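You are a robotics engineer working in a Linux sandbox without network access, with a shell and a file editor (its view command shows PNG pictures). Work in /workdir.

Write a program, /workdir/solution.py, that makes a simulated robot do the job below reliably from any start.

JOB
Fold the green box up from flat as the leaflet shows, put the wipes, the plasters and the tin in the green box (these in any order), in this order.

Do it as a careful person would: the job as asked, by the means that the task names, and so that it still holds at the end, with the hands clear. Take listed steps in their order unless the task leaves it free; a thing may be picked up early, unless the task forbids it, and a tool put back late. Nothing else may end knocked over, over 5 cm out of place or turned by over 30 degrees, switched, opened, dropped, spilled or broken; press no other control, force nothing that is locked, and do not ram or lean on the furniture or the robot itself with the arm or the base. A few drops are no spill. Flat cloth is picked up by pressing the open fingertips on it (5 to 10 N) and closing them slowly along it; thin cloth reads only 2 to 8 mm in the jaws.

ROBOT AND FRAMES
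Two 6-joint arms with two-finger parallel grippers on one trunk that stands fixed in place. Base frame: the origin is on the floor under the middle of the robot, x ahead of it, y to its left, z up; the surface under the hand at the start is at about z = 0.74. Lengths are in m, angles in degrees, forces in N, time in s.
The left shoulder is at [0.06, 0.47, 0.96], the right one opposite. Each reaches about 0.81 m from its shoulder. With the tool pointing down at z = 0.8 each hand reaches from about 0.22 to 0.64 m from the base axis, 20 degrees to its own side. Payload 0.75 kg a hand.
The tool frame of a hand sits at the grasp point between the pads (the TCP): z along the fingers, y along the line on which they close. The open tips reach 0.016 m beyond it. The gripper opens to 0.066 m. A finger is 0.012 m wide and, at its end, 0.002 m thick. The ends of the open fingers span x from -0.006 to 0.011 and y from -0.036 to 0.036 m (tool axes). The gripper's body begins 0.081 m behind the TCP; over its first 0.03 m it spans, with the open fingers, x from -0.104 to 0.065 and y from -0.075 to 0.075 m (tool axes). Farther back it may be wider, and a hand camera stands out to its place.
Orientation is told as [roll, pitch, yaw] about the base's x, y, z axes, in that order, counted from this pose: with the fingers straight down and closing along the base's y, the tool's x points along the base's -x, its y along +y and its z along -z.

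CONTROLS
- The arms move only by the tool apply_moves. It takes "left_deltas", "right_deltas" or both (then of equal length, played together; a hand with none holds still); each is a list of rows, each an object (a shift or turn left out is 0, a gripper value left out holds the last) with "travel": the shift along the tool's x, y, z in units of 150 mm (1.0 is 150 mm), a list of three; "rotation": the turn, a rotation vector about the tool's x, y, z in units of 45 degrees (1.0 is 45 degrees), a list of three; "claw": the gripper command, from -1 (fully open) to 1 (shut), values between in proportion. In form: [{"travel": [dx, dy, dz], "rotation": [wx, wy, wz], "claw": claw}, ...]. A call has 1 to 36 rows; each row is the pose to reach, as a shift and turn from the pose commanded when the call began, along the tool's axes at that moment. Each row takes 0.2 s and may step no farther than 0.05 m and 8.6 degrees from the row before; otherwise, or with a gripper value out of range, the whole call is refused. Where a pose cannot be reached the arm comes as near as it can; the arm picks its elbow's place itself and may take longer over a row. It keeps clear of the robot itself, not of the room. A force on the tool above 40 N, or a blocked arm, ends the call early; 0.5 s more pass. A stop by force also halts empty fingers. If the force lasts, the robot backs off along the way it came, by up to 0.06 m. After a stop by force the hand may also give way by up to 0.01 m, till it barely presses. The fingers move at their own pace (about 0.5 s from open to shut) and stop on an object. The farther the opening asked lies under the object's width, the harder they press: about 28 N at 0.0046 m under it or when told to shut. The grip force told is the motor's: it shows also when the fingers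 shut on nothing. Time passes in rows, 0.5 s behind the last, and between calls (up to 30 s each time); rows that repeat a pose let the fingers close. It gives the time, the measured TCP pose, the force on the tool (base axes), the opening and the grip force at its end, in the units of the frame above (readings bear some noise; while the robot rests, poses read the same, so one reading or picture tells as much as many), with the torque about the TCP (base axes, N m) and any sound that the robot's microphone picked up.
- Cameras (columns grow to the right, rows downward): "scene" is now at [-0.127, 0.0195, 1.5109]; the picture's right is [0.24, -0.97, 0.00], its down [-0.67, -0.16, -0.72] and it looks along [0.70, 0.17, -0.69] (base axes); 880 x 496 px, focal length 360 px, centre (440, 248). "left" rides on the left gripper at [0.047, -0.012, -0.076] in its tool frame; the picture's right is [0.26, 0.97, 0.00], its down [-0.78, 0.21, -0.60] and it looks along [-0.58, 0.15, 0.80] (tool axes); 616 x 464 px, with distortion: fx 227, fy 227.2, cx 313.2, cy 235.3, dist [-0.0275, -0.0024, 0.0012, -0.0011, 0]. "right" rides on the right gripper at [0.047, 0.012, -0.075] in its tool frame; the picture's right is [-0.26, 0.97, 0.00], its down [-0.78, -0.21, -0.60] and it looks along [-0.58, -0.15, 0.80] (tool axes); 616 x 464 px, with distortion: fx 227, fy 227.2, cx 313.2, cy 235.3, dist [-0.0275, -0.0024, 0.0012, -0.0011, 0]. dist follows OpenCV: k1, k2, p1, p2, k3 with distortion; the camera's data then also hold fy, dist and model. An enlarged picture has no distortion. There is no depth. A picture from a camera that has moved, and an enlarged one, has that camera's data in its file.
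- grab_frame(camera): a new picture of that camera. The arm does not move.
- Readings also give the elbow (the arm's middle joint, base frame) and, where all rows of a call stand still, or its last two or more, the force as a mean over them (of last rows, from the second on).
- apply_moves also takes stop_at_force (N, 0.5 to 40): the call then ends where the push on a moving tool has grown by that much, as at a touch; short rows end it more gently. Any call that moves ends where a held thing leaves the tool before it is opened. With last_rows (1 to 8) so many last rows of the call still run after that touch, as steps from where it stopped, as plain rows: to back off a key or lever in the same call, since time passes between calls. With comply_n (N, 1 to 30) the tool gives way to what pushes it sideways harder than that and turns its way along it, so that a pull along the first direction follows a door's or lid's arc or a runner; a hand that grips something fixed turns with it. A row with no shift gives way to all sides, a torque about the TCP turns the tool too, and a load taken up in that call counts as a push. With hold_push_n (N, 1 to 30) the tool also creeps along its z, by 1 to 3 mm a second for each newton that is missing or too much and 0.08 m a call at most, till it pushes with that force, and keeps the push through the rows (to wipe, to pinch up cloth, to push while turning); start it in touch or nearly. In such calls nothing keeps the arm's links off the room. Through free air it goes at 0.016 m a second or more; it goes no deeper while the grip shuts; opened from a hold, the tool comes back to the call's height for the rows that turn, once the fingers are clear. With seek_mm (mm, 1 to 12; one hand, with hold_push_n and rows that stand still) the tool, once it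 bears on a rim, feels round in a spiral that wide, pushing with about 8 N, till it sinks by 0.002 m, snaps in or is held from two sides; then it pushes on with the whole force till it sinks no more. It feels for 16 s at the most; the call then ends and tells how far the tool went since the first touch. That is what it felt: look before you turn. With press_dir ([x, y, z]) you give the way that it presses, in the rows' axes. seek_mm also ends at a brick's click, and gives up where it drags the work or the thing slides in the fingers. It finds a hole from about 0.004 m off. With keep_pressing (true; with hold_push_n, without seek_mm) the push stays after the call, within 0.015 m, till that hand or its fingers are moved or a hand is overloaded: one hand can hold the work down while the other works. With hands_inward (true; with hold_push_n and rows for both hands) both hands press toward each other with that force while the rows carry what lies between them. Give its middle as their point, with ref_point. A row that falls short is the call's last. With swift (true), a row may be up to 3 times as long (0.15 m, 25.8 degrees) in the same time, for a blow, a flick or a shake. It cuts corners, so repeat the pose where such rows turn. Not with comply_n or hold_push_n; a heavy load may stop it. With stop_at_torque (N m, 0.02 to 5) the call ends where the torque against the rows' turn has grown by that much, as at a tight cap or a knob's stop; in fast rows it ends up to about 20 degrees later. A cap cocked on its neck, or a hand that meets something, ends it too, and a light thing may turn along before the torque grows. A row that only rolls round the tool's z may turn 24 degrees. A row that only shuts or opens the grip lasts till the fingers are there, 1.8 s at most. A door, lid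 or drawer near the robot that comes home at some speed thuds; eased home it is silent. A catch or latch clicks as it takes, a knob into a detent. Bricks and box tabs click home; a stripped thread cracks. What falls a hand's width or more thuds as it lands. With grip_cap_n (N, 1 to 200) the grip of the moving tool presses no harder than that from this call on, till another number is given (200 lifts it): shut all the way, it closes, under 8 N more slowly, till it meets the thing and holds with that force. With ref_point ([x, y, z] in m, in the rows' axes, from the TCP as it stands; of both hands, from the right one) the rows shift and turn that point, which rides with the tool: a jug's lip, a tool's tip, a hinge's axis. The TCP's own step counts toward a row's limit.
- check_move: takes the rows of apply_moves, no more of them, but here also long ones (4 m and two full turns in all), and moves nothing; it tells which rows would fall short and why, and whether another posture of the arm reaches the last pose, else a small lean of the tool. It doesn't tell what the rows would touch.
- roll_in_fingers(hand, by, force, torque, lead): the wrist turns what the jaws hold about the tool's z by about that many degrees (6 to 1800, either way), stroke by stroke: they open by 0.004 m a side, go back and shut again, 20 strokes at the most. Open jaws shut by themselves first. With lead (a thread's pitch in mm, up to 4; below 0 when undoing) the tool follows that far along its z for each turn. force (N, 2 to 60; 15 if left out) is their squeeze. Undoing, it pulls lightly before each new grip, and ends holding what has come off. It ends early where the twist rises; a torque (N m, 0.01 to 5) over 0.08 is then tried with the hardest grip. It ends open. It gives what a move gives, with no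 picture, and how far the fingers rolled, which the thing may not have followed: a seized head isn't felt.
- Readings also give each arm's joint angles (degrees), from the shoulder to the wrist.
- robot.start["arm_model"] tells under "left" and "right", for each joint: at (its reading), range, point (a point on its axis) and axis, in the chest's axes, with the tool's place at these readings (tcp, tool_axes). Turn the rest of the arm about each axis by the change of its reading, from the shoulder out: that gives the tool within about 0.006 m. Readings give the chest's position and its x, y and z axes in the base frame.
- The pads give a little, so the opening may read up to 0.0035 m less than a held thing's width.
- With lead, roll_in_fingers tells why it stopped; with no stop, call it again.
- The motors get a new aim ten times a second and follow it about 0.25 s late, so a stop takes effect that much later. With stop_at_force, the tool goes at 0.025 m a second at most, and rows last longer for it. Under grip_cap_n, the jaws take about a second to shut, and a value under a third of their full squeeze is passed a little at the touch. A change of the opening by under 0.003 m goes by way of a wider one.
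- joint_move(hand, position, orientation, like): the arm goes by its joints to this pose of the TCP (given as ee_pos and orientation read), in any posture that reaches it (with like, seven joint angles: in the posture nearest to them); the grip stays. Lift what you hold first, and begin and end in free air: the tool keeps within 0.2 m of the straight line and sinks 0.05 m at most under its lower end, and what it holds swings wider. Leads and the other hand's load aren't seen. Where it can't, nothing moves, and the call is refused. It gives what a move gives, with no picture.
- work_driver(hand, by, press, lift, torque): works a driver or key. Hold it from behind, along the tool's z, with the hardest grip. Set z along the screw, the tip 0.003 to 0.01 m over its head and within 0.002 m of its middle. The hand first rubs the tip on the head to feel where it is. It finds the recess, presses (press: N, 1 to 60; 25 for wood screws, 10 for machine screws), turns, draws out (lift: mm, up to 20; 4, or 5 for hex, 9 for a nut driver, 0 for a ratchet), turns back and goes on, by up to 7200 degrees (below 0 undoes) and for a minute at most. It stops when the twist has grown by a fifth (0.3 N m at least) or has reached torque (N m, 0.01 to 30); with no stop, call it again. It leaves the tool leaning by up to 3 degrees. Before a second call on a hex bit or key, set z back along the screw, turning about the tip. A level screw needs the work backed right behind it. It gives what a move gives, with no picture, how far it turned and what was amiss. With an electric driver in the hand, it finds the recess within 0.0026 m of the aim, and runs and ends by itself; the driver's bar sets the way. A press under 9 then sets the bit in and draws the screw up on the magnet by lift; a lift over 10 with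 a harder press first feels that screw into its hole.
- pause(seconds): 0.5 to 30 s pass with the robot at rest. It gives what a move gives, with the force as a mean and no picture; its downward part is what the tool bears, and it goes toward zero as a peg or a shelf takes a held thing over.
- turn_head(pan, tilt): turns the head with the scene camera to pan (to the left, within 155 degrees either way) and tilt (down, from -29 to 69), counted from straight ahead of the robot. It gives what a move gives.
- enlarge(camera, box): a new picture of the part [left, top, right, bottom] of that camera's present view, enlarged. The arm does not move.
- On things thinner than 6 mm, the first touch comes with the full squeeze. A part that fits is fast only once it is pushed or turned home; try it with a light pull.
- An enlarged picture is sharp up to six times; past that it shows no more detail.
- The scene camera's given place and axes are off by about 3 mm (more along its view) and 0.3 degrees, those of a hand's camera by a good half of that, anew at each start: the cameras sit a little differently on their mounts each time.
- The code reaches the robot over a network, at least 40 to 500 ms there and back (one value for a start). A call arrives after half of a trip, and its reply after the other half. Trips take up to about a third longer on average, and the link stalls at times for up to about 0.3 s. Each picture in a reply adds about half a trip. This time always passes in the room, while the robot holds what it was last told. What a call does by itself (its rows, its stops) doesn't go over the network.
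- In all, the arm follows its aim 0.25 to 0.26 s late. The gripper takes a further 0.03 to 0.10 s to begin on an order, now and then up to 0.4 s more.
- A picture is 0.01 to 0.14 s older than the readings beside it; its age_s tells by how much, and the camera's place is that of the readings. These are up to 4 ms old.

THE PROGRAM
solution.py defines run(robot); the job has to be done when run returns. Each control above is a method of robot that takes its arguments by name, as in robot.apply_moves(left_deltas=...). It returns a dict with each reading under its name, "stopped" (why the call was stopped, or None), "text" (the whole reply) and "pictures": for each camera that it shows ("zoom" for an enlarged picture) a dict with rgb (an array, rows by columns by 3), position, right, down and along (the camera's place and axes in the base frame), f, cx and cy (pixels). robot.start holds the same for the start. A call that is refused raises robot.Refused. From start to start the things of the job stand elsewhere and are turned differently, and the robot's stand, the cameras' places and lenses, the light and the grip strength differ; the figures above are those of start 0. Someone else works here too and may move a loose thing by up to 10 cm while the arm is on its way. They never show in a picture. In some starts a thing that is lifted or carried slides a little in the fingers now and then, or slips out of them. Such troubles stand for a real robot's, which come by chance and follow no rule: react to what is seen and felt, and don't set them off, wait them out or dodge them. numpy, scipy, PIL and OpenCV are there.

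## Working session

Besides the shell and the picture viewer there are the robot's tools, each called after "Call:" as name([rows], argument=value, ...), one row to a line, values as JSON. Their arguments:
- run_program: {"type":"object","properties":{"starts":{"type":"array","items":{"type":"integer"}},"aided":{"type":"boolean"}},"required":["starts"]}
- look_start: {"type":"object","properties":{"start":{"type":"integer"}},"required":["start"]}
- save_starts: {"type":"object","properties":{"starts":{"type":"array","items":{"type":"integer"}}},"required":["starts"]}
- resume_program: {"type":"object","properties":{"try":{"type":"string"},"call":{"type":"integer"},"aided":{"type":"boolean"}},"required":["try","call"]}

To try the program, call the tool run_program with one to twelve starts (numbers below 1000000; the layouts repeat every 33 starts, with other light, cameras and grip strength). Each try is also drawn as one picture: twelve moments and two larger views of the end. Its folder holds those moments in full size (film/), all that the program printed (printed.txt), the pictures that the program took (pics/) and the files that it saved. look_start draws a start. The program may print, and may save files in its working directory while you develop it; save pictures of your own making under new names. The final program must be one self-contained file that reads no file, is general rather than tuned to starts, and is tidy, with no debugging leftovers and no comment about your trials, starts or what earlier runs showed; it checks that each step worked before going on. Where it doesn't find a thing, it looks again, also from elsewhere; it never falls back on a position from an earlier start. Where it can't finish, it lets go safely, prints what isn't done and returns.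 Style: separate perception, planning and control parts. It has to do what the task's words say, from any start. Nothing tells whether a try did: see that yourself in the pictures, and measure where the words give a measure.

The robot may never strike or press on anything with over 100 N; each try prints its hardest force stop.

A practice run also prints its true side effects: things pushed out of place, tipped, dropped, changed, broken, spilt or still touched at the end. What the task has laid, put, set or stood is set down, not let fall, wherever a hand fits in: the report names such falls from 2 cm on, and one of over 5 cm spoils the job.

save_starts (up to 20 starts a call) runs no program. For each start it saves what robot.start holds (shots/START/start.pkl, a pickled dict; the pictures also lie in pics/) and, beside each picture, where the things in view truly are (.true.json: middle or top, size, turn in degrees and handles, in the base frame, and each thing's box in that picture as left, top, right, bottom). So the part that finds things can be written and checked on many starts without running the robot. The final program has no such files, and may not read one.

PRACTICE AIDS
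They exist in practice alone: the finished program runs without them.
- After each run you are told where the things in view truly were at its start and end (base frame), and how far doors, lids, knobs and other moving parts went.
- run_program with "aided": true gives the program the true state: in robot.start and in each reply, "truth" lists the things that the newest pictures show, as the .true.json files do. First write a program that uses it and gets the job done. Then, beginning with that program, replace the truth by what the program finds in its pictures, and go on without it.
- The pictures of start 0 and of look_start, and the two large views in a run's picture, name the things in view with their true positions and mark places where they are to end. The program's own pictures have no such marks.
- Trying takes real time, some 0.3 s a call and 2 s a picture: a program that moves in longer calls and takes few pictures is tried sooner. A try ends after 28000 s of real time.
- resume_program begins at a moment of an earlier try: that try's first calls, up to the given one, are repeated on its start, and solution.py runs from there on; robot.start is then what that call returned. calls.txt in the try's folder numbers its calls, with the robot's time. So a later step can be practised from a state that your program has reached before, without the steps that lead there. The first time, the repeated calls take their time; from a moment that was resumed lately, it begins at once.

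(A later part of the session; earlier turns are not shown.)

```bash
cd /workdir; cat src/g_ctl.py
```

```text
# ---------------------------------------------------------------------------------------------
# CONTROL
# ---------------------------------------------------------------------------------------------

PARK = {"left": (np.array([0.27, 0.50, 1.06]), R_DOWN), "right": (np.array([0.30, -0.45, 1.05]), R_DOWN)}
PINCH_PRESS, EAR_PRESS, CLAMP, GOODS_GRIP, CARRY_Z = 28, 18, 26, 22, TABLE_Z + 0.095
COMPLIANCE = np.array([0.8, 0.12, 0.15, 0.9, 0.3, 5.5])  # degrees per newton metre


class Interrupted(Exception):
    """A motion ended early or could not be made."""


class OutOfReach(Interrupted):
    """The arm cannot take up a pose."""


class SagModel:
    """Learns how far the soft joints rest from their aims: an offset, a load term and friction."""

    def __init__(self, hand):
        self.hand, self.slack = hand, np.zeros(6)
        self.weights = np.r_[np.zeros(6), 0, 0.13, 0.14, 0.45, 0.3, 0, np.ones(6)]
        self.C = np.diag(np.r_[[0.15] * 6, 0, 0.03, 0.05, 0.2, 0.2, 0, [0.25] * 6] ** 2)

    def loads(self, q):
        """Gravity torques, friction bands and the fingertips' Jacobian (millimetres and degrees)."""
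        p, R, axes, points = chain(self.hand, q)
        masses = ((points[1:3].mean(0), 0.8, 1), (points[2:4].mean(0), 0.9, 2), (p - 0.125 * R[:, 2], 1.0, 5))
        torque = sum(9.8 * mass * (np.cross(centre - points, -Z) * axes).sum(1) * (np.arange(6) <= last)
                     for centre, mass, last in masses)
        band = np.array([0.13, 0.13 + 0.08 * abs(torque[1]), 0.4, 0.2, 0.22, 0.17])
        return torque, band, np.r_[np.cross(axes, p + R @ TIP - points).T * RAD / MM, axes.T]

    def aim(self, q, push):
        """The aim that brings the joints to q; push tells which way each of them is moving."""
        torque, band, _ = self.loads(q)
        offset, load, friction = self.weights.reshape(3, 6)
        return q - offset - load * torque + friction * band * push

    def advance(self, before, after):
        self.slack = np.clip(self.slack + (after - before) / self.loads(after)[1], -1, 1)

    def learn(self, aim, p, R, within=15):
        """Takes in where the hand has come to rest; tells whether that is near where it was expected."""
        torque, band, J = self.loads(aim)
        p0, R0 = chain(self.hand, aim)[:2]
        H = np.c_[J, J * torque, -J * band * self.slack]
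        miss = np.r_[(p + R @ TIP - p0 - R0 @ TIP) / MM, rotvec(R @ R0.T)] - H @ self.weights
        if np.linalg.norm(miss[:3]) > within:
            return False
        self.C[:6, :6] += np.diag([0.06, 0.05, 0.05, 0.06, 0.06, 0.06]) ** 2
        K = self.C @ H.T @ np.linalg.inv(H @ self.C @ H.T + np.diag([0.7, 0.7, 0.8, 0.4, 0.4, 0.4]) ** 2)
        self.weights, self.C = self.weights + K @ miss, self.C - K @ H @ self.C
        return True


class Arm:
    """Moves one hand through true poses; a waypoint is (position, axes) with or without an opening."""

    def __init__(self, rig, hand):
        self.rig, self.hand, self.sag = rig, hand, SagModel(hand)
        self.wanted = self.aim = None
        self.push, self.opening = np.zeros(6), FULL_OPEN
        self.pressing, self.trim, self.idle_force = 0, np.zeros(3), np.zeros(3)
        self.load = self.origin = None

    def told(self, name):
        return self.rig.readings[f"{self.hand}_{name}"]

    @property
    def partner(self):
        return next(arm for arm in self.rig.arms.values() if arm is not self)

    @property
    def reading(self):
        return np.array(self.told("ee_pos")), rpy(*self.told("orientation")), np.delete(self.told("joint angles"), 2)

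    @property
    def width(self):
        return self.told("gripper_width")

    @property
    def holding(self):
        return self.load is not None and abs(self.width - self.load.size[1]) < 0.008

    def true_pose(self, reading):
        p, R = self.rig.belief.true_tool(self.hand, reading)[:2]
        return p + R @ TIP, R

    @property
    def pose(self):
        return self.true_pose(self.reading)

    @property
    def goal(self):
        return self.true_pose((*chain(self.hand, self.wanted)[:2], self.wanted))

    def joints(self, p, R):
        q, spare = self.rig.belief.as_read(self.hand, p - R @ TIP, R)[:2]
        if spare < 0.001 or (q < JOINT_LOW - [0, 0, 0, 0, 4, 0]).any() or (q > JOINT_HIGH).any():
            raise OutOfReach("out of reach")
        return q

    def rest_here(self):
        self.aim, self.pressing = self.reading[:2], 0
        self.wanted = posture(self.hand, *self.aim)[0]

    def command(self, p, R):
        """Sets the commanded pose outright, with the elbow up; tells whether the arm went there."""
        angles = Rotation.from_matrix(R @ R_DOWN.T).as_euler("xyz", degrees=True)
        like = np.insert(posture(self.hand, p, R)[0], 2, 0)
        try:
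            stopped = self.rig.call("joint_move", hand=self.hand, position=list(p), orientation=list(angles),
                                    like=list(like))["stopped"]
        except Interrupted:
            stopped = True
        self.aim = p, R
        if stopped:
            self.rest_here()
        return not stopped

    def take_over(self, pose=None):
        """Starts afresh from a known commanded pose: the present one, unless another is given."""
        if self.command(*(pose or self.reading[:2])):
            self.wanted, self.pressing = posture(self.hand, *self.aim)[0], 0

    def follow(self, way, step=0.025, loaded=False, press=0, **options):
        """Goes along straight pieces, with the jaws whichever way round is nearer.

        loaded: the hand touches something; press: it pushes straight down with this force all the way.
        """
        rows, (p0, R0) = [], self.goal
        for p, R, *opening in way:
            R = R if R[:, 1] @ R0[:, 1] > 0 else R @ HALF_TURN
            w = rotvec(R0.T @ R)
            count = int(max(1, np.ceil(np.linalg.norm(p - p0) / step), np.ceil(np.linalg.norm(w) / 6)))
            rows += [(self.joints(p0 + (p - p0) * t, R0 @ turn(w * t)), opening[0] if opening else None)
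                     for t in np.arange(1, count + 1) / count]
            p0, R0 = p, R
        self.play(rows, loaded or press > 0, press, options)

    def go(self, *waypoint, **options):
        self.follow([waypoint], **options)

    def rise(self, height, **options):
        p, R = self.goal
        self.go(p + Z * height, R, **options)

    def back_off(self, distance, **options):
        self.go(*above(self.goal, distance), **options)

    def swing_path(self, p, R, floor):
        """Joint angles on the way to a pose: all joints turn evenly, but the fingertips stay above the floor."""
        last, path = self.joints(p, R), []
        for q in np.linspace(self.wanted, last, 2 + int(np.abs(last - self.wanted).max() / 2))[1:]:
            place, axes = self.true_pose((*chain(self.hand, q)[:2], q))
            path.append(self.joints(place + Z * (floor - place[2]), axes) if place[2] < floor - MM else q)
        return path

    def swing(self, path, opening=None, step=0.035, loaded=False):
        rows, (p0, R0) = [], chain(self.hand, self.wanted)[:2]
        for q, following in zip(path, path[1:]):
            p, R = chain(self.hand, following)[:2]
            if np.linalg.norm(p - p0) > step or np.linalg.norm(rotvec(R0.T @ R)) > 7:
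                rows.append((q, opening))
                p0, R0 = chain(self.hand, q)[:2]
        self.play(rows + [(path[-1], opening)], loaded, 0, {})

    def settle(self):
        for _ in range(2):
            if np.linalg.norm(self.pose[0] - self.goal[0]) > MM:
                self.go(*self.goal)

    def bear(self, force, sideways=True):
        """Presses straight down where the hand stands, and trims the push by what the motors feel."""
        if force != self.pressing:
            self.go(*self.goal, press=force)
        for _ in range(3):
            excess = self.told("wrist_force") - self.idle_force - Z * force
            excess[:2] *= sideways
            if np.linalg.norm(excess[:2]) > 3 or excess[2] < -2.5 or min(excess[2], -self.trim[2]) > 5:
                self.trim = np.clip(self.trim + excess * [0.5, 0.5, 0.8], -16, [16, 16, 0])
                self.go(*self.goal, press=force)

    def play(self, rows, loaded, press, options):
        last = self.wanted if press else posture(self.hand, *self.reading[:2])[0]
        before, aims = posture(self.hand, *self.aim)[0], []
        if np.abs(np.diff([self.wanted] + [q for q, _ in rows], axis=0)).max() > 90:
            raise OutOfReach("the wrist would have to wind round")
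        self.trim = self.trim * (press > 0)
        rising = np.arange(self.pressing + 7, press + 7, 7).clip(max=press)
        for force, q, opening in [(force, last, None) for force in rising] + [(press, *row) for row in rows]:
            effort = (self.trim - Z * force) @ self.sag.loads(q)[2][:3] * MM / RAD
            self.push, last = np.clip(self.push + (q - last) / 0.1, -1, 1), q
            if force:
                self.push = np.where(np.abs(effort) > 0.1 * force, np.sign(effort), self.push)
            if opening is not None and (abs(opening - self.opening) > 0.0031 or opening in (0, FULL_OPEN)):
                self.opening = opening
            aim = self.sag.aim(q, self.push) + COMPLIANCE * effort
            aims += [(between, self.opening) for between in short_steps(self.hand, before, aim)]
            before, self.pressing = aim, force
        for _ in range(len(aims) // 36 + 10):
            aims = aims and self.send(aims[:36], options) + aims[36:]
        if aims:
            self.rest_here()
            raise Interrupted("the motion is stopped again and again")
        self.wanted = last
        if not loaded:
            if not self.sag.learn(aim, *self.reading[:2]) and self.command(*self.aim):
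                self.sag.learn(aim, *self.reading[:2], 40 if self.pose[0][2] > CARRY_Z else 15)
            self.idle_force = np.array(self.told("wrist_force"))

    def send(self, aims, options):
        """Plays up to 36 aims; returns those that are left where card has slid out of the jaws on the way."""
        (p0, R0), rows, before = self.aim, [], posture(self.hand, *self.aim)[0]
        for q, opening in aims:
            p, R = chain(self.hand, q)[:2]
            rows.append({"travel": list(R0.T @ (p - p0) / 0.15), "rotation": list(rotvec(R0.T @ R) / 45),
                         "claw": claw(opening)})
            self.sag.advance(before, q)
            before = q
        reply = self.rig.call("apply_moves", **{self.hand + "_deltas": rows}, **options)
        self.aim = p, R
        if reply["stopped"]:
            row = re.search(r"row (\d+).*left the tool", reply["stopped"])
            if not row or self.load and not self.holding:
                for arm in (self, self.partner):
                    arm.rest_here()
                raise Interrupted(reply["stopped"])
            self.partner.hold_on()
            self.aim = self.reading[:2]
            (q, opening), *later = aims[min(int(row.group(1)), len(aims)) - 1:]
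            return [(between, opening) for between in short_steps(self.hand, posture(self.hand, *self.aim)[0], q)] + later
        if any("reach" in key for key in reply):
            self.take_over()
            raise OutOfReach("a pose was not reached")
        return []

    def grip(self, opening, force=200):
        """Opens or shuts the jaws with the arm at rest; returns their width."""
        self.opening = opening
        if self.rig.call("apply_moves", **{self.hand + "_deltas": [{"claw": claw(opening)}]}, grip_cap_n=force)["stopped"]:
            self.aim = self.reading[:2]
            self.partner.hold_on()
        return self.width

    def hold_on(self):
        """A stop leaves both hands aiming where they stand; this takes up a press again."""
        self.aim = self.reading[:2]
        if self.pressing:
            self.go(*self.goal, press=self.pressing)


def short_steps(hand, start, end):
    """Joint angles from start to end, so close together that each makes one row."""
    (p0, R0), (p1, R1) = chain(hand, start)[:2], chain(hand, end)[:2]
    count = 1 + int(max(np.linalg.norm(p1 - p0) / 0.047, np.linalg.norm(rotvec(R0.T @ R1)) / 8.2))
    return np.linspace(start, end, count + 1)[1:]


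def claw(opening):
    return float(np.clip(1 - 2 * opening / FULL_OPEN, -1, 1))


class Rig:
    """The robot with its latest readings, its two arms and the belief about where things are."""

    def __init__(self, robot):
        self.robot, self.readings, self.belief = robot, robot.start, Belief()
        self.arms = {hand: Arm(self, hand) for hand in SHOULDER}
        self.clicks, self.overview = 0, None

    def call(self, name, **arguments):
        try:
            reply = getattr(self.robot, name)(**arguments)
        except self.robot.Refused as refusal:
            raise Interrupted(f"{name} was refused: {refusal}") from None
        if "left_ee_pos" in reply:
            self.readings = reply
        self.clicks += str(reply.get("heard")).count("click")
        return reply

    def picture(self, camera):
        data = self.call("grab_frame", camera=camera)["pictures"][camera]
        pic = Picture(data, camera, self.arms[camera].reading if camera in self.arms else None)
        self.belief.locate(pic)
        if camera == "scene":
            self.overview = pic
        return pic

    def close_up(self, point, half=80):
        """An enlarged picture from the scene camera around a point."""
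        rows, columns = self.overview.colour.shape[:2]
        halves = np.array([half * columns / rows, half])
        middle = np.clip(self.overview.project(point), halves, [columns, rows] - halves)
        frame = [int(value) for value in np.r_[middle - halves, middle + halves]]
        pic = Picture(self.call("enlarge", camera="scene", box=frame)["pictures"]["zoom"], "scene")
        self.belief.locate(pic)
        return pic


def keep_jaws(way):
    return [waypoint[:2] for waypoint in way]


def jaws_late(way):
    """The jaws answer sooner than the arm, so each opening is ordered one row later."""
    return [way[0][:2]] + [(*pose[:2], earlier[2]) for pose, earlier in zip(way[1:] + way[-1:], way)]


def take_card(arm, pose, opening, force=200):
    """Comes down over an upright panel and shuts the jaws on it."""
    arm.go(*above(pose, 0.05), opening)
    arm.go(*pose)
    arm.settle()
    if not 0.0007 < arm.grip(0, force) < 0.008:
        raise Interrupted("no card between the fingers")


def pinch_wall(arm, box, wall, roll):
    """Pinches a lying wall between its crease and its edge, and rolls the hand so that the edge comes up."""
    section = Section(box, wall)

    def hold(height, angle, width=66):
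        return section.hold(INNER, -4.5, height, angle, width)

    arm.follow([hold(40, roll), hold(6, roll)])
    arm.settle()
    arm.go(*hold(1.4, roll), loaded=True)
    arm.bear(18)
    arm.bear(18 + np.clip(PINCH_PRESS - arm.told("wrist_force")[2], 0, 11))
    width = arm.grip(0, 12) / MM
    if width > 15:
        for last, easing in ((20, 0), (44, 6)):
            arm.follow(keep_jaws(hold(1.4, angle, width - 1) for angle in np.linspace(roll, last, 7)[1:]),
                       press=arm.pressing - easing)
            roll = last
    arm.follow([hold(4, roll, width)[:2], hold(8, roll), hold(8, roll)], loaded=True)
    arm.follow([hold(25, roll / 2), hold(70, 0)])


def raise_wall(arm, box, wall):
    """With one fingertip on the base, shuts the jaws under a slanting wall so that it stands up."""
    section, z = Section(box, wall), 1.4
    arm.follow([section.hold(INNER, -8, height, 0, 66) for height in (40, 6)])
    arm.settle()
    arm.go(*section.hold(INNER, -8, z, 1, 66), loaded=True)
    arm.bear(16)
    arm.follow(section.path(INNER, (-8, z, 1, 66), (-8, z, 5, 30), (-8, z, 30, 8)), press=16, grip_cap_n=12)
    arm.follow(section.path(INNER, (-8, z, 30, 8), (-8, 4, 30, 8), (-8, 7, 0, 48)), loaded=True)
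    arm.rise(0.085)


def bend_wall(arm, box, wall):
    """Bends a wall far inward, so that it springs back to nearly upright."""
    take_card(arm, bend_pose(box, wall, box.angle[wall]), 0.036, 12)
    for start, stop in ((box.angle[wall], 128), (128, WALL_BEND), (WALL_BEND, 91)):
        arm.follow([bend_pose(box, wall, angle) for angle in np.linspace(start, stop, 12)[1:]], loaded=True)
    arm.grip(0.04)
    arm.back_off(0.06)


def fold_ear(arm, box, ear):
    """Turns an ear far inward by rolling the wrist, and lets it go where it rests."""
    take_card(arm, ear_pose(box, ear, box.angle[ear]), 0.024)
    for start, stop in ((box.angle[ear], EAR_BEND), (EAR_BEND, 84)):
        angles = np.linspace(start, stop, 2 + int(abs(stop - start) / 5.8))[1:]
        arm.follow([ear_pose(box, ear, angle) for angle in angles], loaded=True)
    arm.grip(0.024)
    arm.rise(0.08)


def tip_box(arm, box, end, wall):
    """Stands the box on one end and lays it back, so that the table creases that end's flap."""
    take_card(arm, tip_pose(box, end, wall, 0), 0.03)
    arc = [tip_pose(box, end, wall, angle) for angle in np.linspace(0, TIPPING, 22)]
    try:
        arm.follow(arc[1:], loaded=True)
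    finally:
        reached = np.argmin([np.linalg.norm(p - arm.goal[0]) for p, _ in arc])
        arm.follow(arc[reached::-1], loaded=True)
    arm.grip(0.03)
    arm.back_off(0.09)


def slide_box(arm, box, path, wall):
    """Slides the box along the path by one of its walls."""
    take_card(arm, wall_grasp(box, wall, height=36), 0.03)
    arm.follow([wall_grasp(box.moved(spot), wall, height=37.5) for spot in path[1:]], loaded=True, step=0.012)
    arm.grip(0.03)
    arm.back_off(0.08)


def drag(arm, poses, opening, force):
    """Slowly drags what lies under both fingertips through the poses, and a little farther since it trails behind."""
    (before, _), (last, R) = poses[-2:]
    poses = [above(pose, 0.005) for pose in poses + [(last + unit(last - before) * 0.008, R)]]
    arm.go(*poses[0], opening)
    arm.settle()
    arm.follow(poses[:1] * 6 + poses[1:], loaded=True, step=0.003, hold_push_n=force)
    arm.rise(0.07, loaded=True)
    arm.command(*arm.aim)


def drag_box(arm, box, path, x):
    drag(arm, [press_pose(box.moved(spot), x) for spot in path], FULL_OPEN, 7)


def check_footing(arm):
    if arm.pose[0][2] < arm.goal[0][2] - 0.009:
        raise Interrupted("the fingers have slipped off the card")


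def hold_ears(arm, box, end, lean):
    """Lands on the sloping tops of two ears and swings them in over the base, pressing harder as they go.

    Returns how far along the ears the fingertips stand.
    """
    along = next((u for u in range(42, 52) if ear_hold(box, end, lean, u)[2] < FULL_OPEN - MM), 52)
    p, R, width = ear_hold(box, end, lean, along)
    arm.go(p + Z * 0.008, R, min(width, FULL_OPEN))
    arm.settle()
    arm.go(p, R, loaded=True)
    ears = [end + wall for wall in "FB"]
    for angles, force in zip(np.linspace([box.angle[ear] for ear in ears], [91, 91], 5), (5, 7, 9, 11, 12)):
        p, R, width = ear_hold(box.folded(**dict(zip(ears, angles))), end, lean, along)
        arm.go(p - Section(box, end).outward * force * MM / 6, R, min(width, FULL_OPEN), press=force)
        check_footing(arm)
    arm.bear(EAR_PRESS - 6, sideways=False)
    return along


def draw_walls_up(arm, box, end, lean, along, target):
    """Closes or opens the fingers that stand on the ears, which turns both long walls to the target angle."""
    def hold(front, back):
        return ear_hold(box.folded(F=front, B=back, **{end + "F": 90, end + "B": 90}), end, lean, along)

    start = np.array([box.angle["F"], box.angle["B"]])
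    (p, R), opening, (p0, R0, width0) = arm.goal, arm.opening, hold(*start)
    count = max(1, int(abs(hold(target, target)[2] - width0) / 0.004))
    arm.bear(EAR_PRESS, sideways=False)
    for angles in np.linspace(start, [target, target], count + 1)[1:]:
        p1, R1, width1 = hold(*angles)
        arm.go(p + p1 - p0, R1 @ R0.T @ R, opening + width1 - width0, press=EAR_PRESS)
        check_footing(arm)
        arm.bear(EAR_PRESS, sideways=False)
        check_footing(arm)


def hold_end(arm, box, end, lean):
    """Holds the box down by the top of a locked end."""
    arm.go(*anchor_pose(box, end, lean, -3.5, 68), 0.05)
    arm.settle()
    arm.go(*anchor_pose(box, end, lean, -3.5, 59), loaded=True)
    arm.bear(12)
    check_footing(arm)


def lift_flap(arm, box, end):
    """Stands a creased end flap upright with the back of the inner finger, a curled one with the outer finger."""
    section, keys = Section(box, end), lift_keys(box, end)
    arm.follow([section.hold(INNER, *key) for key in keys[:2]])
    arm.follow(section.path(INNER, *keys[1:]), loaded=True)


def push_flap_over(arm, box, end):
    """Bends an upright flap over the ears, and brings the outer finger up against the outer wall."""
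    section = Section(box, end)
    arm.follow(section.path(INNER, *PUSH_OVER[:3]), loaded=True)
    arm.follow(jaws_late(section.path(INNER, *PUSH_OVER[2:])), loaded=True)


def roll_flap(arm, box, end, keys):
    """Turns the inner wall down between the fingers, which takes its tabs over the base to their slots."""
    section, keys, clicks = Section(box, end), PUSH_OVER[-1:] + keys, arm.rig.clicks + 2
    for pair in zip(keys, keys[1:]):
        arm.follow(section.path(INNER, *pair), loaded=True, grip_cap_n=30)
    seat_tabs(arm, box, end, clicks)


def seat_tabs(arm, box, end, clicks):
    """Clamps the double wall low down and drags it downward till the count of clicks is reached, then lets go."""
    section = Section(box, end)
    if arm.rig.clicks < clicks:
        arm.go(*end_pose(box, end, 20), loaded=True)
        arm.grip(0, CLAMP)
    for z in (14, 10, *range(8, -12, -2)):
        if arm.rig.clicks >= clicks or arm.told("wrist_force")[2] > 33 or section.measure(arm.pose[0])[1] < 6:
            break
        arm.go(*end_pose(box, end, z), loaded=True, step=0.002 if z > 8 else 0.0002)
    arm.go(*end_pose(box, end, section.measure(arm.pose[0])[1]), loaded=True)
    for opening in (0.016, 0.03, FULL_OPEN):
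        arm.grip(opening)
    arm.go(*end_pose(box, end, 125))


def press_end(arm, box, end):
    """Comes down astride a rolled-in end whose tabs have not clicked, and seats them."""
    arm.go(*end_pose(box, end, 72), 0.032)
    arm.settle()
    arm.go(*end_pose(box, end, 20))
    seat_tabs(arm, box, end, arm.rig.clicks + 2)


def pick_up(arm, thing, grasp):
    """Comes down round one of the goods, shuts the jaws on it and lifts it over the box's rim."""
    pose = grasp.pose(thing)
    arm.go(*grasp.hover(thing, thing.top + grasp.dip + 0.008))
    arm.settle()
    arm.go(*pose, step=0.01)
    arm.grip(0, GOODS_GRIP)
    arm.load, arm.origin = thing, pose
    if not arm.holding:
        raise Interrupted(f"{thing.name}: not between the fingers")
    arm.follow([at_height(pose, pose[0][2] + 0.012), grasp.hover(thing, CARRY_Z)], step=0.012)


def set_down(arm, pose):
    """Lowers the load till it stands, opens the jaws just enough and rises."""
    arm.go(*at_height(pose, CARRY_Z))
    arm.settle()
    arm.go(pose[0] + Z * 0.03, pose[1], step=0.012)
    arm.settle()
    arm.follow([(pose[0] + Z * 0.006, pose[1]), (pose[0] - Z * 0.002, pose[1])], loaded=True, step=0.008)
    if not arm.holding:
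        raise Interrupted(f"{arm.load.name}: slipped out")
    arm.grip(arm.load.size[1] + RELEASE)
    arm.load = None
    arm.follow([(pose[0] + Z * 0.025, pose[1]), at_height(pose, TRAVEL_Z)], step=0.012)


FOLDS = {"pinch": pinch_wall, "raise": raise_wall, "bend": bend_wall, "ear": fold_ear, "tip": tip_box, "press": press_end}
```

```bash
cd /workdir; sed -n 1,330p src/e_plan.py
```

```text
# ---------------------------------------------------------------------------------------------
# PLANNING
# ---------------------------------------------------------------------------------------------

TRAVEL_Z = TABLE_Z + 0.115
INNER, BETWEEN = -1, 0
WALL_BEND, EAR_BEND, TIPPING = 155, 155, 100
PUSH_OVER = ((-6, 86, -10, 66), (-32, 76, -18, 66), (-38, 69, -26, 66), (-38, 68, -28, 46))
ROLL_IN, ROLL_CURLED = (tuple((x, z, roll, (2.5 - x) / np.cos(roll * RAD)) for x, z, roll in keys) for keys in (
    ((-39, 60, -26), (-37, 49, -20), (-33, 40, -14), (-35, 28, -6), (-34, 18, 0), (-27, 14, 0), (-20, 15, 0),
     (-14, 17, 0), (-10, 21, 0)),
    ((-20, 69, -30), (-16, 64, -28), (-13.8, 58, -18), (-11.3, 51, -6), (-7.9, 44, 2), (-7.9, 30, 2))))


def above(pose, distance):
    p, R = pose[:2]
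    return p - R[:, 2] * distance, R


def at_height(pose, z, slant=0.0):
    """The pose straight above another, or drawn back a little toward the side that the hand leans to."""
    p, R = pose[:2]
    return p + (z - p[2]) * (Z - slant * R[:, 2] * [1, 1, 0]), R


class Section:
    """The upright plane across a crease of the base: x outward from the crease and z up, in millimetres."""

    def __init__(self, box, side):
        outward = SIGN[side] * (Y if side in "FB" else X)
        self.origin = box.point("base", outward * [HALF_LENGTH, HALF_WIDTH, 0] * MM)
        self.outward = box.R @ outward
        self.axis, self.upright = np.cross(self.outward, Z), tool_axes(-Z, self.outward)

    def measure(self, point):
        return (point - self.origin) @ self.outward / MM, (point[2] - self.origin[2]) / MM

    def hold(self, finger, x, z, roll, width):
        """The waypoint with this fingertip at (x, z); a positive roll lifts the outer finger."""
        lean = rot(self.axis, roll)
        offset = self.outward * x + Z * z - finger * lean @ self.outward * width / 2
        return self.origin + offset * MM, lean @ self.upright, width * MM

    def path(self, finger, *keys):
        """Waypoints from key to key, each (x, z, roll, width)."""
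        way = []
        for a, b in zip(np.array(keys), np.array(keys[1:])):
            x, z, roll, width = np.abs(b - a)
            count = int(max(1, width // 4, np.ceil(roll / 5), np.ceil(np.hypot(x, z) / 5)))
            way += [self.hold(finger, *key) for key in np.linspace(a, b, count + 1)[1:]]
        return way


def press_pose(box, x):
    """Both open fingertips on the flat card, x along the box."""
    return box.point("base", [x * MM, 0, CARD / 2]), box.R @ R_DOWN


def bend_pose(box, wall, angle):
    return Section(box, wall).hold(BETWEEN, *polar(46, angle), np.clip(angle - 90, -15, 38), 0)[:2]


def ear_pose(box, ear, angle):
    box, sx, sy = box.folded(**{ear: angle}), SIGN[ear[0]], SIGN[ear[1]]
    R = box.frames[ear][1]
    return box.point(ear, np.array([134 * sx, 96 * sy, 0]) * MM), tool_axes(-sy * R[:, 1], R[:, 2])


def wall_grasp(box, wall, x=0, height=32, pitch=0):
    """A hold on a long wall, with the hand's camera toward the side that the hand leans to."""
    R, sy = box.frames[wall][1], SIGN[wall]
    axes = tool_axes(R @ [np.sin(pitch * RAD), -sy * np.cos(pitch * RAD), 0], R[:, 2])
    axes = axes @ HALF_TURN if axes[:, 0] @ R[:, 0] * pitch > 0 else axes
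    return box.point(wall, np.array([x, sy * (HALF_WIDTH + height), 0]) * MM), axes


def tipped(box, end, angle, points):
    """Points of the box when it is tipped onto one end, and the turn that takes them there."""
    crease, lean = Section(box, end).origin, rot(box.R[:, 1] * SIGN[end], angle)
    return crease + (points - crease) @ lean.T + Z * 2 * MM * min(1, angle / 20), lean


def tip_pose(box, end, wall, angle):
    p, R = wall_grasp(box, wall, 20 * SIGN[end], 22, 40 * SIGN[end])
    p, lean = tipped(box, end, angle, p)
    return p, lean @ R


def anchor_pose(box, end, lean, x, z, roll=0):
    """Both fingertips side by side over one end, with the hand leaning outward and its camera looking in."""
    section = Section(box, end)
    R = rot(box.R[:, 0], roll) @ rot(section.axis, -lean) @ tool_axes(-Z, section.axis)
    return section.origin + (section.outward * x + Z * z) * MM, R


def ear_hold(box, end, lean, along):
    """The waypoint with a fingertip on the sloping top of each ear of one end, this far along the ears."""
    front, back = (box.point(end + wall, np.array([(95 + along) * SIGN[end], (132.5 - 0.532 * along) * SIGN[wall], 0]) * MM)
                   for wall in "FB")
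    apart = np.linalg.norm(back - front)
    roll = np.arcsin((back - front)[2] / apart) / RAD
    return (front + back) / 2, anchor_pose(box, end, lean, 0, 0, roll)[1], apart - 0.002


def end_pose(box, end, z):
    """The fingers astride the double wall of one end."""
    return Section(box, end).hold(BETWEEN, -3.2, z, 0, 0)[:2]


def is_curled(box, end):
    return box.angle[end + "t"] + box.angle[end + "i"] > 85


def lift_keys(box, end):
    """Keys that come down behind a raised flap and carry it up along its arc."""
    if is_curled(box, end):
        arc = [polar(48, angle) + polar(66, 145) + [3, 0] for angle in np.linspace(box.angle[end + "o"] - 20, 70, 4)]
        return [(*point, -35, 66) for point in [arc[0] + [0, 55], *arc]] + [PUSH_OVER[-1]]
    x, z = Section(box, end).measure(box.point(end + "i", X * SIGN[end] * 0.2192))
    slope = np.arctan2(z, x) / RAD
    arc = [polar(np.hypot(x, z), angle) + [2, -16] for angle in np.linspace(slope, max(slope, 60), 3)]
    points = [(x + 14, max(z + 25, 110)), (x + 14, z - 16), *arc]
    return [(*point, -18, 66) for point in points] + [PUSH_OVER[0]]


def other(side):
    return {"L": "R", "R": "L", "F": "B", "B": "F"}[side]


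class Way:
    """One way to do a step: the hand's key poses for a given box, the first of them in free air.

    support: points that have to lie on the table; swept: for each later key, points of the box that swing through the air.
    """

    def __init__(self, hand, keys, flip=False, support=(), swept=(), **options):
        self.hand, self.options, self.support, self.swept = hand, options, np.array(support), np.array(swept)
        self.points = np.array([key[0] for key in keys])
        self.points[0, 2] = max(self.points[0, 2], TRAVEL_Z)
        self.axes = np.array([key[1] for key in keys]) @ (HALF_TURN if flip else np.eye(3))

    def start(self, box):
        return box.R @ self.points[0] + box.p * [1, 1, 0], box.R @ self.axes[0]


def either_way(hand, keys, **options):
    return [Way(hand, keys, flip, **options) for flip in (False, True)]


def far_corners(box, part, angles):
    """For each angle of a wall or an ear, the corners of the ears that swing widest with it."""
    ears = [ear for ear in EARS if ear.endswith(part)]
    return [np.concatenate([box.folded(**{part: angle}).point(ear, PANELS[ear]["corners"][3:]) for ear in ears])
            for angle in angles]


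def lift_ways(box, wall):
    section = Section(box, wall)
    keys = [section.hold(INNER, -4.5, z, roll, 66) for z, roll in ((70, 0), (0, -2), (0, 20), (0, 45))]
    return [either_way("left", keys, support=[section.origin + section.outward * 0.06],
                       swept=far_corners(box, wall, (35, 60, 100)))]


def bend_ways(box, wall):
    angles = (box.angle[wall], 90, 128, WALL_BEND)
    keys = [bend_pose(box, wall, angle) for angle in angles]
    return [either_way("left", [above(keys[0], 0.06)] + keys, swept=far_corners(box, wall, angles))]


def ear_ways(box, ear):
    keys = [ear_pose(box, ear, angle) for angle in np.linspace(box.angle[ear], EAR_BEND, 5)]
    return [either_way("left", [above(keys[0], 0.07)] + keys)]


def tip_ways(box, end):
    far = other(end)
    outline = np.concatenate([box.point(name, PANELS[name]["corners"]) for name in (far + "i", far + "F", far + "B")])
    angles = np.linspace(0, TIPPING, 5)
    rising = [box.folded(**{end + "o": angle}).point(end + "i", PANELS[end + "i"]["corners"]) for angle in (14, 22, 30)]
    swept = [np.concatenate([tipped(box, end, angle, outline)[0], *rising]) for angle in angles]
    support = [box.point("base", X * SIGN[end] * 0.15)]
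    ways = []
    for wall in "FB":
        keys = [tip_pose(box, end, wall, angle) for angle in angles]
        ways.append(Way("left", [above(keys[0], 0.08)] + keys, support=support, swept=swept, wall=wall))
    return [ways]


def tuck_ways(box, end):
    section, keys = Section(box, end), [*lift_keys(box, end)[:2], *PUSH_OVER[::2], *ROLL_IN[2::3]]
    anchors = [Way("right", [anchor_pose(box, other(end), lean, x, z) for x, z in ((15, 105), (-5, 60), (0, 38))],
                   lean=lean) for lean in (9, 14, 19)]
    return [either_way("left", [section.hold(INNER, *key) for key in keys]), anchors]


def press_ways(box, end):
    return [either_way("left", [end_pose(box, end, z) for z in (125, 15)])]


def carry_ways(box):
    """Ways to move the box: by a wall that stands, or by pressing on the card, which cannot turn it."""
    grasps = [(wall_grasp(box, wall, height=36), dict(wall=wall)) for wall in "FB" if box.angle[wall] > 56]
    presses = [(press_pose(box, x), dict(x=x)) for x in (0, -65, 65, -190, 190) if len(grasps) < 2]
    return [way for pose, options in grasps + presses for way in either_way("left", [above(pose, 0.07), pose], **options)]


class Step:
    """One fold: its kind, the part that it works on, and the crease angles that it should leave."""

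    def __init__(self, kind, part, result):
        self.kind, self.part, self.result, self.name = kind, part, result, f"{kind} {part}"
        self.touches = ALL_PARTS if kind == "tuck" else (part,)

    def has_advanced(self, before, after):
        if self.kind in ("tuck", "press"):
            return is_locked(after, self.part)
        return all(after.angle[name] > before.angle[name] + 3 for name in self.result)

    def ways(self, box):
        """For each hand that takes part, its possible ways, with the box at the origin."""
        build = {"pinch": lift_ways, "raise": lift_ways, "bend": bend_ways, "ear": ear_ways, "tip": tip_ways,
                 "tuck": tuck_ways, "press": press_ways}[self.kind]
        return build(box.moved([0, 0, 0]), self.part)


def locked_angles(end):
    return {end + part: angle for part, angle in zip("otiFB", (89.5, 80, 99, 89.5, 89.5))}


def curled_angles(end):
    return {end + part: angle for part, angle in zip("oti", (50, 39, 65))}


def is_locked(box, end):
    return box.angle[end + "o"] > 80 and box.angle[end + "t"] + box.angle[end + "i"] > 165


def sprung_back(box):
    """The angles to which the creases return when the hands leave the box."""
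    free = [end for end in "LR" if not is_locked(box, end)]
    most = {end + part: angle for end in free for part, angle in zip("oFB", (50, 79, 79))}
    most |= dict.fromkeys("FB", 77) if len(free) == 2 else {}
    return {name: min(box.angle[name], angle) for name, angle in most.items()}


def folds_to_do(box, latched=()):
    """The folds still missing, in the leaflet's order; those within one group may come in any order."""
    angle, groups = box.angle, []
    begun = any(angle[ear] > 40 for ear in EARS)
    for wall in sorted("FB", key=lambda name: -angle[name]):
        stages = (("pinch", 33, min(0.6 * angle[wall] + 20, 38)), ("raise", 48, 57), ("bend", 60 if begun else 70, 77))
        groups += [[Step(kind, wall, {wall: result})] for kind, done, result in stages if angle[wall] < done]
    ends = [end for end in "LR" if end not in latched and not is_locked(box, end)]
    groups.append([Step("ear", ear, {ear: 76}) for ear in EARS if ear[0] in ends and angle[ear] < 62])
    groups.append([Step("tip", end, {end + "o": 42}) for end in ends if angle[end + "o"] < 27])
    groups.append([Step("press", end, {}) for end in "LR" if end not in ends and end not in latched])
    away = box.R[:, 0] @ (box.p - SHOULDER["right"])
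    for end in sorted(ends, key=lambda name: -SIGN[name] * away):
        groups.append([Step("tuck", end, dict(locked_angles(end), F=86, B=86))])
    return [group for group in groups if group]


SLOTS = {"tin": (58, -12, 0), "plasters": (5, 15, 90), "wipes": (-47, 0, 90)}
TIP_HEIGHT, BODY = 0.011, 0.097
PITCHES, ROLLS = (0, 12, -12, 24, -24, 34, -34, 42, -42), (0, 9, -9, 15, -15, 19, -19)
PLAYS, RELEASE = (0.018, 0.011, 0.007), 0.006


def gripper_points(opening):
    """Points on the backs of the fingers and round the gripper's body, in tool axes from the fingertips."""
    fingers = [(sx * (0.008 + 0.1 * up), sy * (opening / 2 + 0.002 + 0.25 * up), -up)
               for up in np.linspace(0, BODY, 13) for sx in (-1, 0, 1) for sy in (-1, 1)]
    underside = [(x, -BODY) for x in np.linspace(-0.108, 0.061, 20)]
    flanks = [(x, -BODY - up) for x in (-0.108, 0.061) for up in np.linspace(0.01, 0.09, 9)]
    return np.array(fingers + [(x, y, z) for x, z in underside + flanks for y in (-0.035, 0, 0.035)])


class Grasp:
    """A hold across a thing: the hand's spin about the upright, its lean along and across the jaws, its opening."""

    def __init__(self, thing, spin=0, pitch=0, roll=0, play=RELEASE):
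        self.spin, self.pitch, self.roll, self.opening = spin, pitch, roll, min(thing.size[1] + play, FULL_OPEN)
        self.dip = self.opening / 2 * abs(np.sin(roll * RAD))
        self.height = max(TIP_HEIGHT, 0.003 + self.dip)
        self.play = (self.opening * np.cos(roll * RAD) - thing.size[1]) / 2
        self.fits = self.height + self.dip < thing.size[2] - 0.0055 and self.play > 0.0029 + self.dip / 8

    def pose(self, thing):
        R = rot(Z, thing.yaw + self.spin) @ R_DOWN @ rot(X, self.roll) @ rot(Y, self.pitch)
        depth = (thing.size[2] - self.height) / 2
        return np.r_[thing.p[:2], thing.top - depth] + R[:, 2] * depth / -R[2, 2], R

    def hover(self, thing, z):
        return at_height(self.pose(thing), z, 0.4)

    def points(self, thing):
        p, R = self.pose(thing)
        return p + gripper_points(self.opening) @ R.T


def free_slot(thing, packed):
    """The thing in the box at the origin, as near to its slot as leaves room for it and for the fingers."""
    x, y, yaw = SLOTS[thing.name]
    centres = np.stack(np.meshgrid(np.arange(-64, 65, 2), np.arange(-36, 37, 3), [0]), -1).reshape(-1, 3) * MM
    away, found = np.linalg.norm(centres - np.array([x, y, 0]) * MM, axis=1), []
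    for quarter in (0, 1):
        middle = thing.placed(Z * (FLOOR_Z + (CARD + thing.size[2]) / 2), rot(Z, yaw + 90 * quarter))
        filling = middle.p + (middle.edges()[::3] - middle.p) / 2
        P = centres[:, None] + np.r_[middle.edges()[::2], filling, Grasp(thing).points(middle)[:42]]
        room = np.min([Box(np.zeros(15)).room_inside(P)] + [body.distance(P) for body in packed], 0).min(1)
        rating = np.minimum(room, 0.003) - 0.03 * away - 0.002 * quarter
        found.append((rating.max(), middle.placed(middle.p + centres[rating.argmax()], middle.R)))
    return max(found, key=lambda option: option[0])[1]


ORIGIN = np.zeros(3), np.eye(3)


def frame_of(box):
    return box.p * [1, 1, 0], box.R


def lies_in(box, thing):
    """Whether the thing lies on the floor of the box."""
    return box.room_inside(thing.p) > 0.014 and thing.bottom < FLOOR_Z + 0.012 and thing.tilt < 15


def releases(slot, pitch):
```

```bash
cd /workdir; sed -n 330,545p src/e_plan.py; cat ed.py
```

```text
def releases(slot, pitch):
    """The holds with this lean by which a thing can be set into its slot without the hand meeting a wall."""
    holds = [Grasp(slot, spin, pitch) for spin in (0, 180)]
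    return [hold for hold in holds if Box(np.zeros(15)).distance(hold.points(slot)).min() > -0.002]


def pull_ways(thing, shift):
    """Ways to draw a thing along under both fingertips."""
    top = np.r_[thing.p[:2], thing.top]
    turns = [Grasp(thing, spin, pitch).pose(thing)[1] for pitch in PITCHES for spin in (90, 270)]
    return [Way(hand, [(top, R), (top, R), (top + shift, R)]) for R in turns for hand in SHOULDER]


class Packing:
    """Putting one of the goods into its slot by one of the given grasps; a step like the folds."""

    def __init__(self, thing, grasps, slot):
        self.thing, self.grasps, self.slot, self.name, self.result = thing, grasps, slot, f"pack the {thing.name}", {}

    def ways(self, box):
        return [[Way(hand, [release.pose(self.slot)] * 2, grasp=grasp, release=release)
                 for hand, grasp in self.grasps for release in releases(self.slot, grasp.pitch)]]


HAND_PARTS = np.array([(-93, 0, -131, 42), (57, -12, -99, 22), (0, 40, -86, 55), (0, -40, -86, 55), (0, 0, -169, 61),
                       (0, 36, -16, 30), (0, -36, -16, 30)]) * MM
WRIST_PARTS, FINGER_PARTS, LINK_RADIUS = HAND_PARTS[4:5], HAND_PARTS[5:], 0.04
MIDDLE, PULL = np.array([0.42, 0.0, 0.0]), 0.035
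JOINT_LOW, JOINT_HIGH = np.array([[-175, -104, 2, -175, 6, -175], [175, 70, 178, 175, 126, 175]])
JOINT_WORTH = np.array([3, 3, 3, 3, 2, 5]) * MM
DECK_CORE, DECK_FRONT, LOW_TOP, TALL_TOP = 0.157, 0.172, 0.785, 1.02
ENOUGH, WANTED = 0.010, 0.022


def read_map(field, P):
    cells = np.clip(np.round(cell_of(P)).astype(int), 0, np.array(field.shape) - 1)
    return field[cells[..., 0], cells[..., 1]]


def at_spots(spots, points):
    """Points given for a box at the origin, for the box at each spot (x, y, yaw); also the spots' turns."""
    turns = Rotation.from_rotvec(spots[:, 2:] * Z, degrees=True).as_matrix()
    return points @ turns.transpose(0, 2, 1) + spots[:, None] * [1, 1, 0], turns


class Planner:
    """Rates poses and places for the box by their margin: the least room to any limit, in metres."""

    def __init__(self, rig, table):
        self.rig, self.table, self.setbacks, self.missed = rig, table, [], []

    def clearance(self, P, low_top=LOW_TOP):
        """Distance from things on the table and from the shapes of its own body that the robot keeps its arms off."""
        x, y, z = np.moveaxis(P, -1, 0)
        deck = gap(x - DECK_CORE, np.abs(z - 0.796) - 0.026)
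        off_axis = np.hypot(x - 0.06, np.abs(y) - 0.47)
        posts = np.minimum(gap(off_axis - 0.092, np.abs(z - 0.852) - 0.032), gap(off_axis - 0.03, np.abs(z - 0.95) - 0.07))
        low, tall = gap(read_map(self.table.to_low, P), z - low_top), gap(read_map(self.table.to_tall, P), z - TALL_TOP)
        return np.minimum(np.minimum(deck, posts), np.minimum(low, tall))

    def card_clearance(self, P):
        return np.minimum(self.clearance(P), gap(P[..., 0] - DECK_FRONT, np.abs(P[..., 2] - 0.803) - 0.032))

    def pose_margin(self, hand, p, R, parts=HAND_PARTS):
        """Margin of a run of poses (the last array axis but the poses' own), and points on the arm's links."""
        q, spare, wrist, elbow = self.rig.belief.as_read(hand, p - R @ TIP, R)
        joints = (np.minimum(q - JOINT_LOW, JOINT_HIGH - q) * JOINT_WORTH).min(-1)
        room = self.clearance(p[..., None, :] + parts[:, :3] @ np.swapaxes(R, -1, -2)) - parts[:, 3]
        links = elbow[..., None, :] + (wrist - elbow)[..., None, :] * np.linspace(0, 1, 5)[:, None]
        near_limit = 4 * np.minimum(spare, joints + 0.006) - 0.018
        margin = np.minimum.reduce([spare, joints, near_limit, room.min(-1) + 0.005, self.clearance(links).min(-1) - LINK_RADIUS])
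        smooth = (np.abs(np.diff(q, axis=-2)) < 100).all((-1, -2))
        return np.where(smooth, margin.min(-1), -1), links

    def is_clear(self, hand, path):
        """Whether a way through these joint angles keeps the hand as free as its two ends do, or free."""
        p, R = (np.array(part) for part in zip(*(chain(hand, q)[:2] for q in path)))
        parts = (p + R @ TIP)[:, None] + HAND_PARTS[:, :3] @ R.transpose(0, 2, 1)
        room = (self.clearance(parts) - HAND_PARTS[:, 3]).min(1)
        return room.min() > min(room[0], room[-1], 0.01) - 0.008

    def way_margin(self, way, spots):
        p, turns = at_spots(spots, way.points)
        margin, links = self.pose_margin(way.hand, p, turns[:, None] @ way.axes)
        if len(way.support):
            margin = np.minimum(margin, read_map(self.table.to_rim, at_spots(spots, way.support)[0]).min(1))
        if len(way.swept):
            near = np.flatnonzero(margin > -0.02)
            swept = at_spots(spots[near], way.swept.reshape(-1, 3))[0].reshape(len(near), *way.swept.shape[:2], 1, 3)
            apart = np.linalg.norm(swept - links[near, 1:, None], axis=-1).min((1, 2, 3), initial=1) - LINK_RADIUS
            margin[near] = np.minimum.reduce([margin[near], apart, self.card_clearance(swept).min((1, 2, 3), initial=1)])
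        return margin

    def aversion(self, step, spots):
        """A limit on the margin that is zero around the spots where this step has gone wrong."""
        apart = [np.linalg.norm(spots[:, :2] - spot[:2], axis=1) + np.abs(wrap(spots[:, 2] - spot[2])) * 1.5 * MM
                 for name, spot in self.setbacks if name == step.name]
        return np.maximum(np.min(apart + [np.ones(len(spots))], 0) - 0.02, 0)

    def step_margin(self, step, box, spots):
        hands = [np.max([self.way_margin(way, spots) for way in ways], 0) for ways in step.ways(box)]
        return np.min(hands + [self.aversion(step, spots)], 0)

    def best_ways(self, step, box, ample=0.04):
        """The best way for each hand with the box where it is (the first with an ample margin), and their least margin."""
        def rating(way):
            return min(self.way_margin(way, box.state[None, :3])[0], ample)

        ways = [max(ways, key=rating) for ways in step.ways(box)]
        return ways, min(*map(rating, ways), self.aversion(step, box.state[None, :3])[0])

    def grasps(self, thing, bodies, pitches):
        """The best holds (hand, grasp) that keep clear of the other bodies, the most upright and roomy first."""
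        plays = PLAYS if min(body.distance(thing.edges()).min() for body in bodies) < 0.025 else PLAYS[:1]
        grasps = [Grasp(thing, spin, pitch, roll, play) for spin in range(0, 360, 30 if thing.round else 180)
                  for pitch in pitches for roll in (ROLLS[:1] if thing.round else ROLLS) for play in plays]
        if not (grasps := [grasp for grasp in grasps if grasp.fits]):
            return []
        keys = np.array([(grasp.pose(thing)[0], grasp.hover(thing, TRAVEL_Z)[0]) for grasp in grasps])
        axes = np.array([[grasp.pose(thing)[1]] * 2 for grasp in grasps])
        P = np.array([grasp.points(thing) for grasp in grasps])
        apart = np.min([body.distance(P) for body in bodies], 0).min(1)
        fingers = self.clearance(keys[:, :1] + FINGER_PARTS[:, :3] @ axes[:, 0].transpose(0, 2, 1), 0) - FINGER_PARTS[:, 3]
        body = self.clearance(P, np.where(gripper_points(0)[:, 2] < -0.06, LOW_TOP, 0))
        room = np.minimum.reduce([apart, body.min(1), fingers.min(1) - 0.008])
        ease = np.minimum(room + 0.002, [grasp.play for grasp in grasps]) + 0.1 * np.minimum(apart, 0.04)
        ease -= np.array([0.2 * abs(grasp.pitch) + 0.5 * abs(grasp.roll) + 12 * bool(grasp.roll) for grasp in grasps]) * MM
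        for missed in (R for name, R in self.missed if name == thing.name):
            ease -= 0.02 * (np.einsum("nij,ij->n", axes[:, 0], missed) > 1 + 2 * np.cos(15 * RAD))
        rated = []
        for hand in SHOULDER:
            margin = self.pose_margin(hand, keys, axes, WRIST_PARTS)[0]
            rated += [(min(margin[k], 0.025) + ease[k], hand, grasps[k]) for k in np.flatnonzero((margin > 0.002) & (room > -0.002))]
        rated.sort(key=lambda option: -option[0])
        return [(hand, grasp) for rating, hand, grasp in rated[:12] if rating > rated[0][0] - 0.008]

    def pull(self, thing):
        """A way to draw a thing a little toward the middle of the table, or None."""
        for way in pull_ways(thing, unit((MIDDLE - thing.p) * [1, 0.3, 0]) * PULL):
            if self.pose_margin(way.hand, way.points, way.axes, HAND_PARTS[:5])[0] > 0.004:
                return way
        return None

    def room(self, box, spots):
        """Margin of the box itself at each spot."""
        box = box.moved([0, 0, 0])
        outline = at_spots(spots, box.place(EDGE_PANEL, EDGE_POINT)[::5])[0]
        base = at_spots(spots, box.point("base", PANELS["base"]["corners"] * 0.8))[0]
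        free = np.minimum(self.card_clearance(outline), outline[..., 0] - 0.07).min(1)
        return np.minimum(free, read_map(self.table.to_rim, base).min(1) + 0.015)

    def routes(self, box):
        """A grid of spots around the box with, for each way to carry it, the cost and the trail to each spot."""
        axes = [np.arange(value - np.ceil(max(value - low, 0) / step) * step, max(high, value + step / 2), step)
                for value, low, high, step in ((box.p[0], 0.25, 0.52, 0.015), (box.p[1], -0.1, 0.52, 0.015))]
        spots = np.stack(np.meshgrid(*axes, box.yaw + np.arange(0, 360, 15), indexing="ij"), -1)
        index, spots = np.arange(spots[..., 0].size).reshape(spots.shape[:3]), spots.reshape(-1, 3)
        here, room = np.abs(spots - box.state[:3]).sum(1).argmin(), self.room(box, spots)
        padded = np.pad(index, ((1, 1), (1, 1), (0, 0)), constant_values=-1)
        hops = np.array(np.meshgrid(*[(-1, 0, 1)] * 3)).reshape(3, -1).T
        there = np.array([np.roll(padded, hop, (0, 1, 2))[1:-1, 1:-1].ravel() for hop in hops])
        length = np.linalg.norm(hops, axis=1)[:, None] * 0.015 * (1 + 1000 * np.maximum(0, 0.015 - room))
        usable = np.flatnonzero(room > min(room[here], 0) - 0.005)
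        routes = []
        for way in carry_ways(box.moved([0, 0, 0])):
            turning, held, wrist = "wall" in way.options, np.zeros(len(spots), bool), np.zeros(len(spots))
            tried = usable if turning else usable[spots[usable, 2] == box.yaw]
            margin = self.way_margin(way, spots[tried])
            held[tried] = margin > np.clip(margin[tried == here][0] - 0.001, -0.005, ENOUGH)
            p, turns = at_spots(spots[tried], way.points[-1:])
            wrist[tried] = self.rig.belief.as_read(way.hand, p[:, 0], turns @ way.axes[-1])[0][:, 5]
            linked = (there >= 0) & held & held[there] & (length > 0) & (np.abs(wrist - wrist[there]) < 90)
            graph = csr_matrix((length[linked], (there[linked], np.nonzero(linked)[1])), (len(spots),) * 2)
            cost, trail = dijkstra(graph, indices=here, return_predecessors=True)
            toll = 0 if turning else 0.3 + abs(way.options["x"]) * MM / 2
            routes.append((cost + (toll if held[here] else np.inf), trail, way))
        return spots, routes

    def relocation(self, box, steps):
        """Where to take the box so that as many of the steps as possible fit: way, spots to pass, margin."""
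        spots, routes = self.routes(box)
        costs = np.array([cost for cost, _, _ in routes])
        chosen, shape, least = np.flatnonzero(np.isfinite(costs.min(0))), box, None
        if not len(chosen):
            return None, [], -1
        for step in steps:
            after = shape.folded(**step.result)
            margin = np.minimum(self.step_margin(step, shape, spots[chosen]),
                                np.minimum(self.room(shape, spots[chosen]), self.room(after, spots[chosen])) + 0.005)
            if least is None:
                fits, least = margin >= min(WANTED, margin.max() - 0.002), margin
            elif not (fits := margin >= WANTED).any():
                break
            chosen, least, shape = chosen[fits], np.minimum(least, margin)[fits], after
        best = (np.minimum(least, 0.04) * 20 - costs.min(0)[chosen]).argmax()
        _, trail, way = routes[costs[:, chosen[best]].argmin()]
        path = [chosen[best]]
        while trail[path[0]] >= 0:
            path.insert(0, trail[path[0]])
        path = np.c_[spots[path, :2], np.unwrap(spots[path, 2], period=360)]
        path[1:-1] = (path[:-2] + path[1:-1] + path[2:]) / 3
        return way, path, least[best]

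    def view_pose(self, hand, point, roll=0, spin=0):
        """A pose from which the hand's camera looks at the point, or None."""
        heading = np.degrees(np.arctan2(*(point - SHOULDER[hand])[1::-1]))
        for lean in (-5, 5, -15, 15, 25, 35):
            R = rot(Z, heading) @ rot(X, roll) @ rot(Y, -lean) @ rot(Z, spin) @ R_DOWN
            eye, ray = R @ [0.043, 0, -0.092], R @ [-0.5, 0, 0.87]
            p = point - eye + ray * (TABLE_Z + 0.135 + eye[2] - point[2]) / ray[2]
            if self.pose_margin(hand, p[None], R[None])[0] > WANTED:
                return p, R
        return None
def sub(f,a,b,n=1):
    f='/workdir/'+f; s=open(f).read(); assert s.count(a)>=1,(f,a); open(f,'w').write(s.replace(a,b,n))
def fn(f,start,new,end=None):
    """replace from `start` up to the next def at the same indent (or `end`)"""
    import re
    f='/workdir/'+f; s=open(f).read(); i=s.index(start); ind=len(start)-len(start.lstrip())
    if end: j=s.index(end,i+1)
    else:
        m=re.compile(r'\n\n+(?= {0,%d}\S)'%ind).search(s,i)
        j=m.start()+1 if m else len(s)
    open(f,'w').write(s[:i]+new+s[j:])
```

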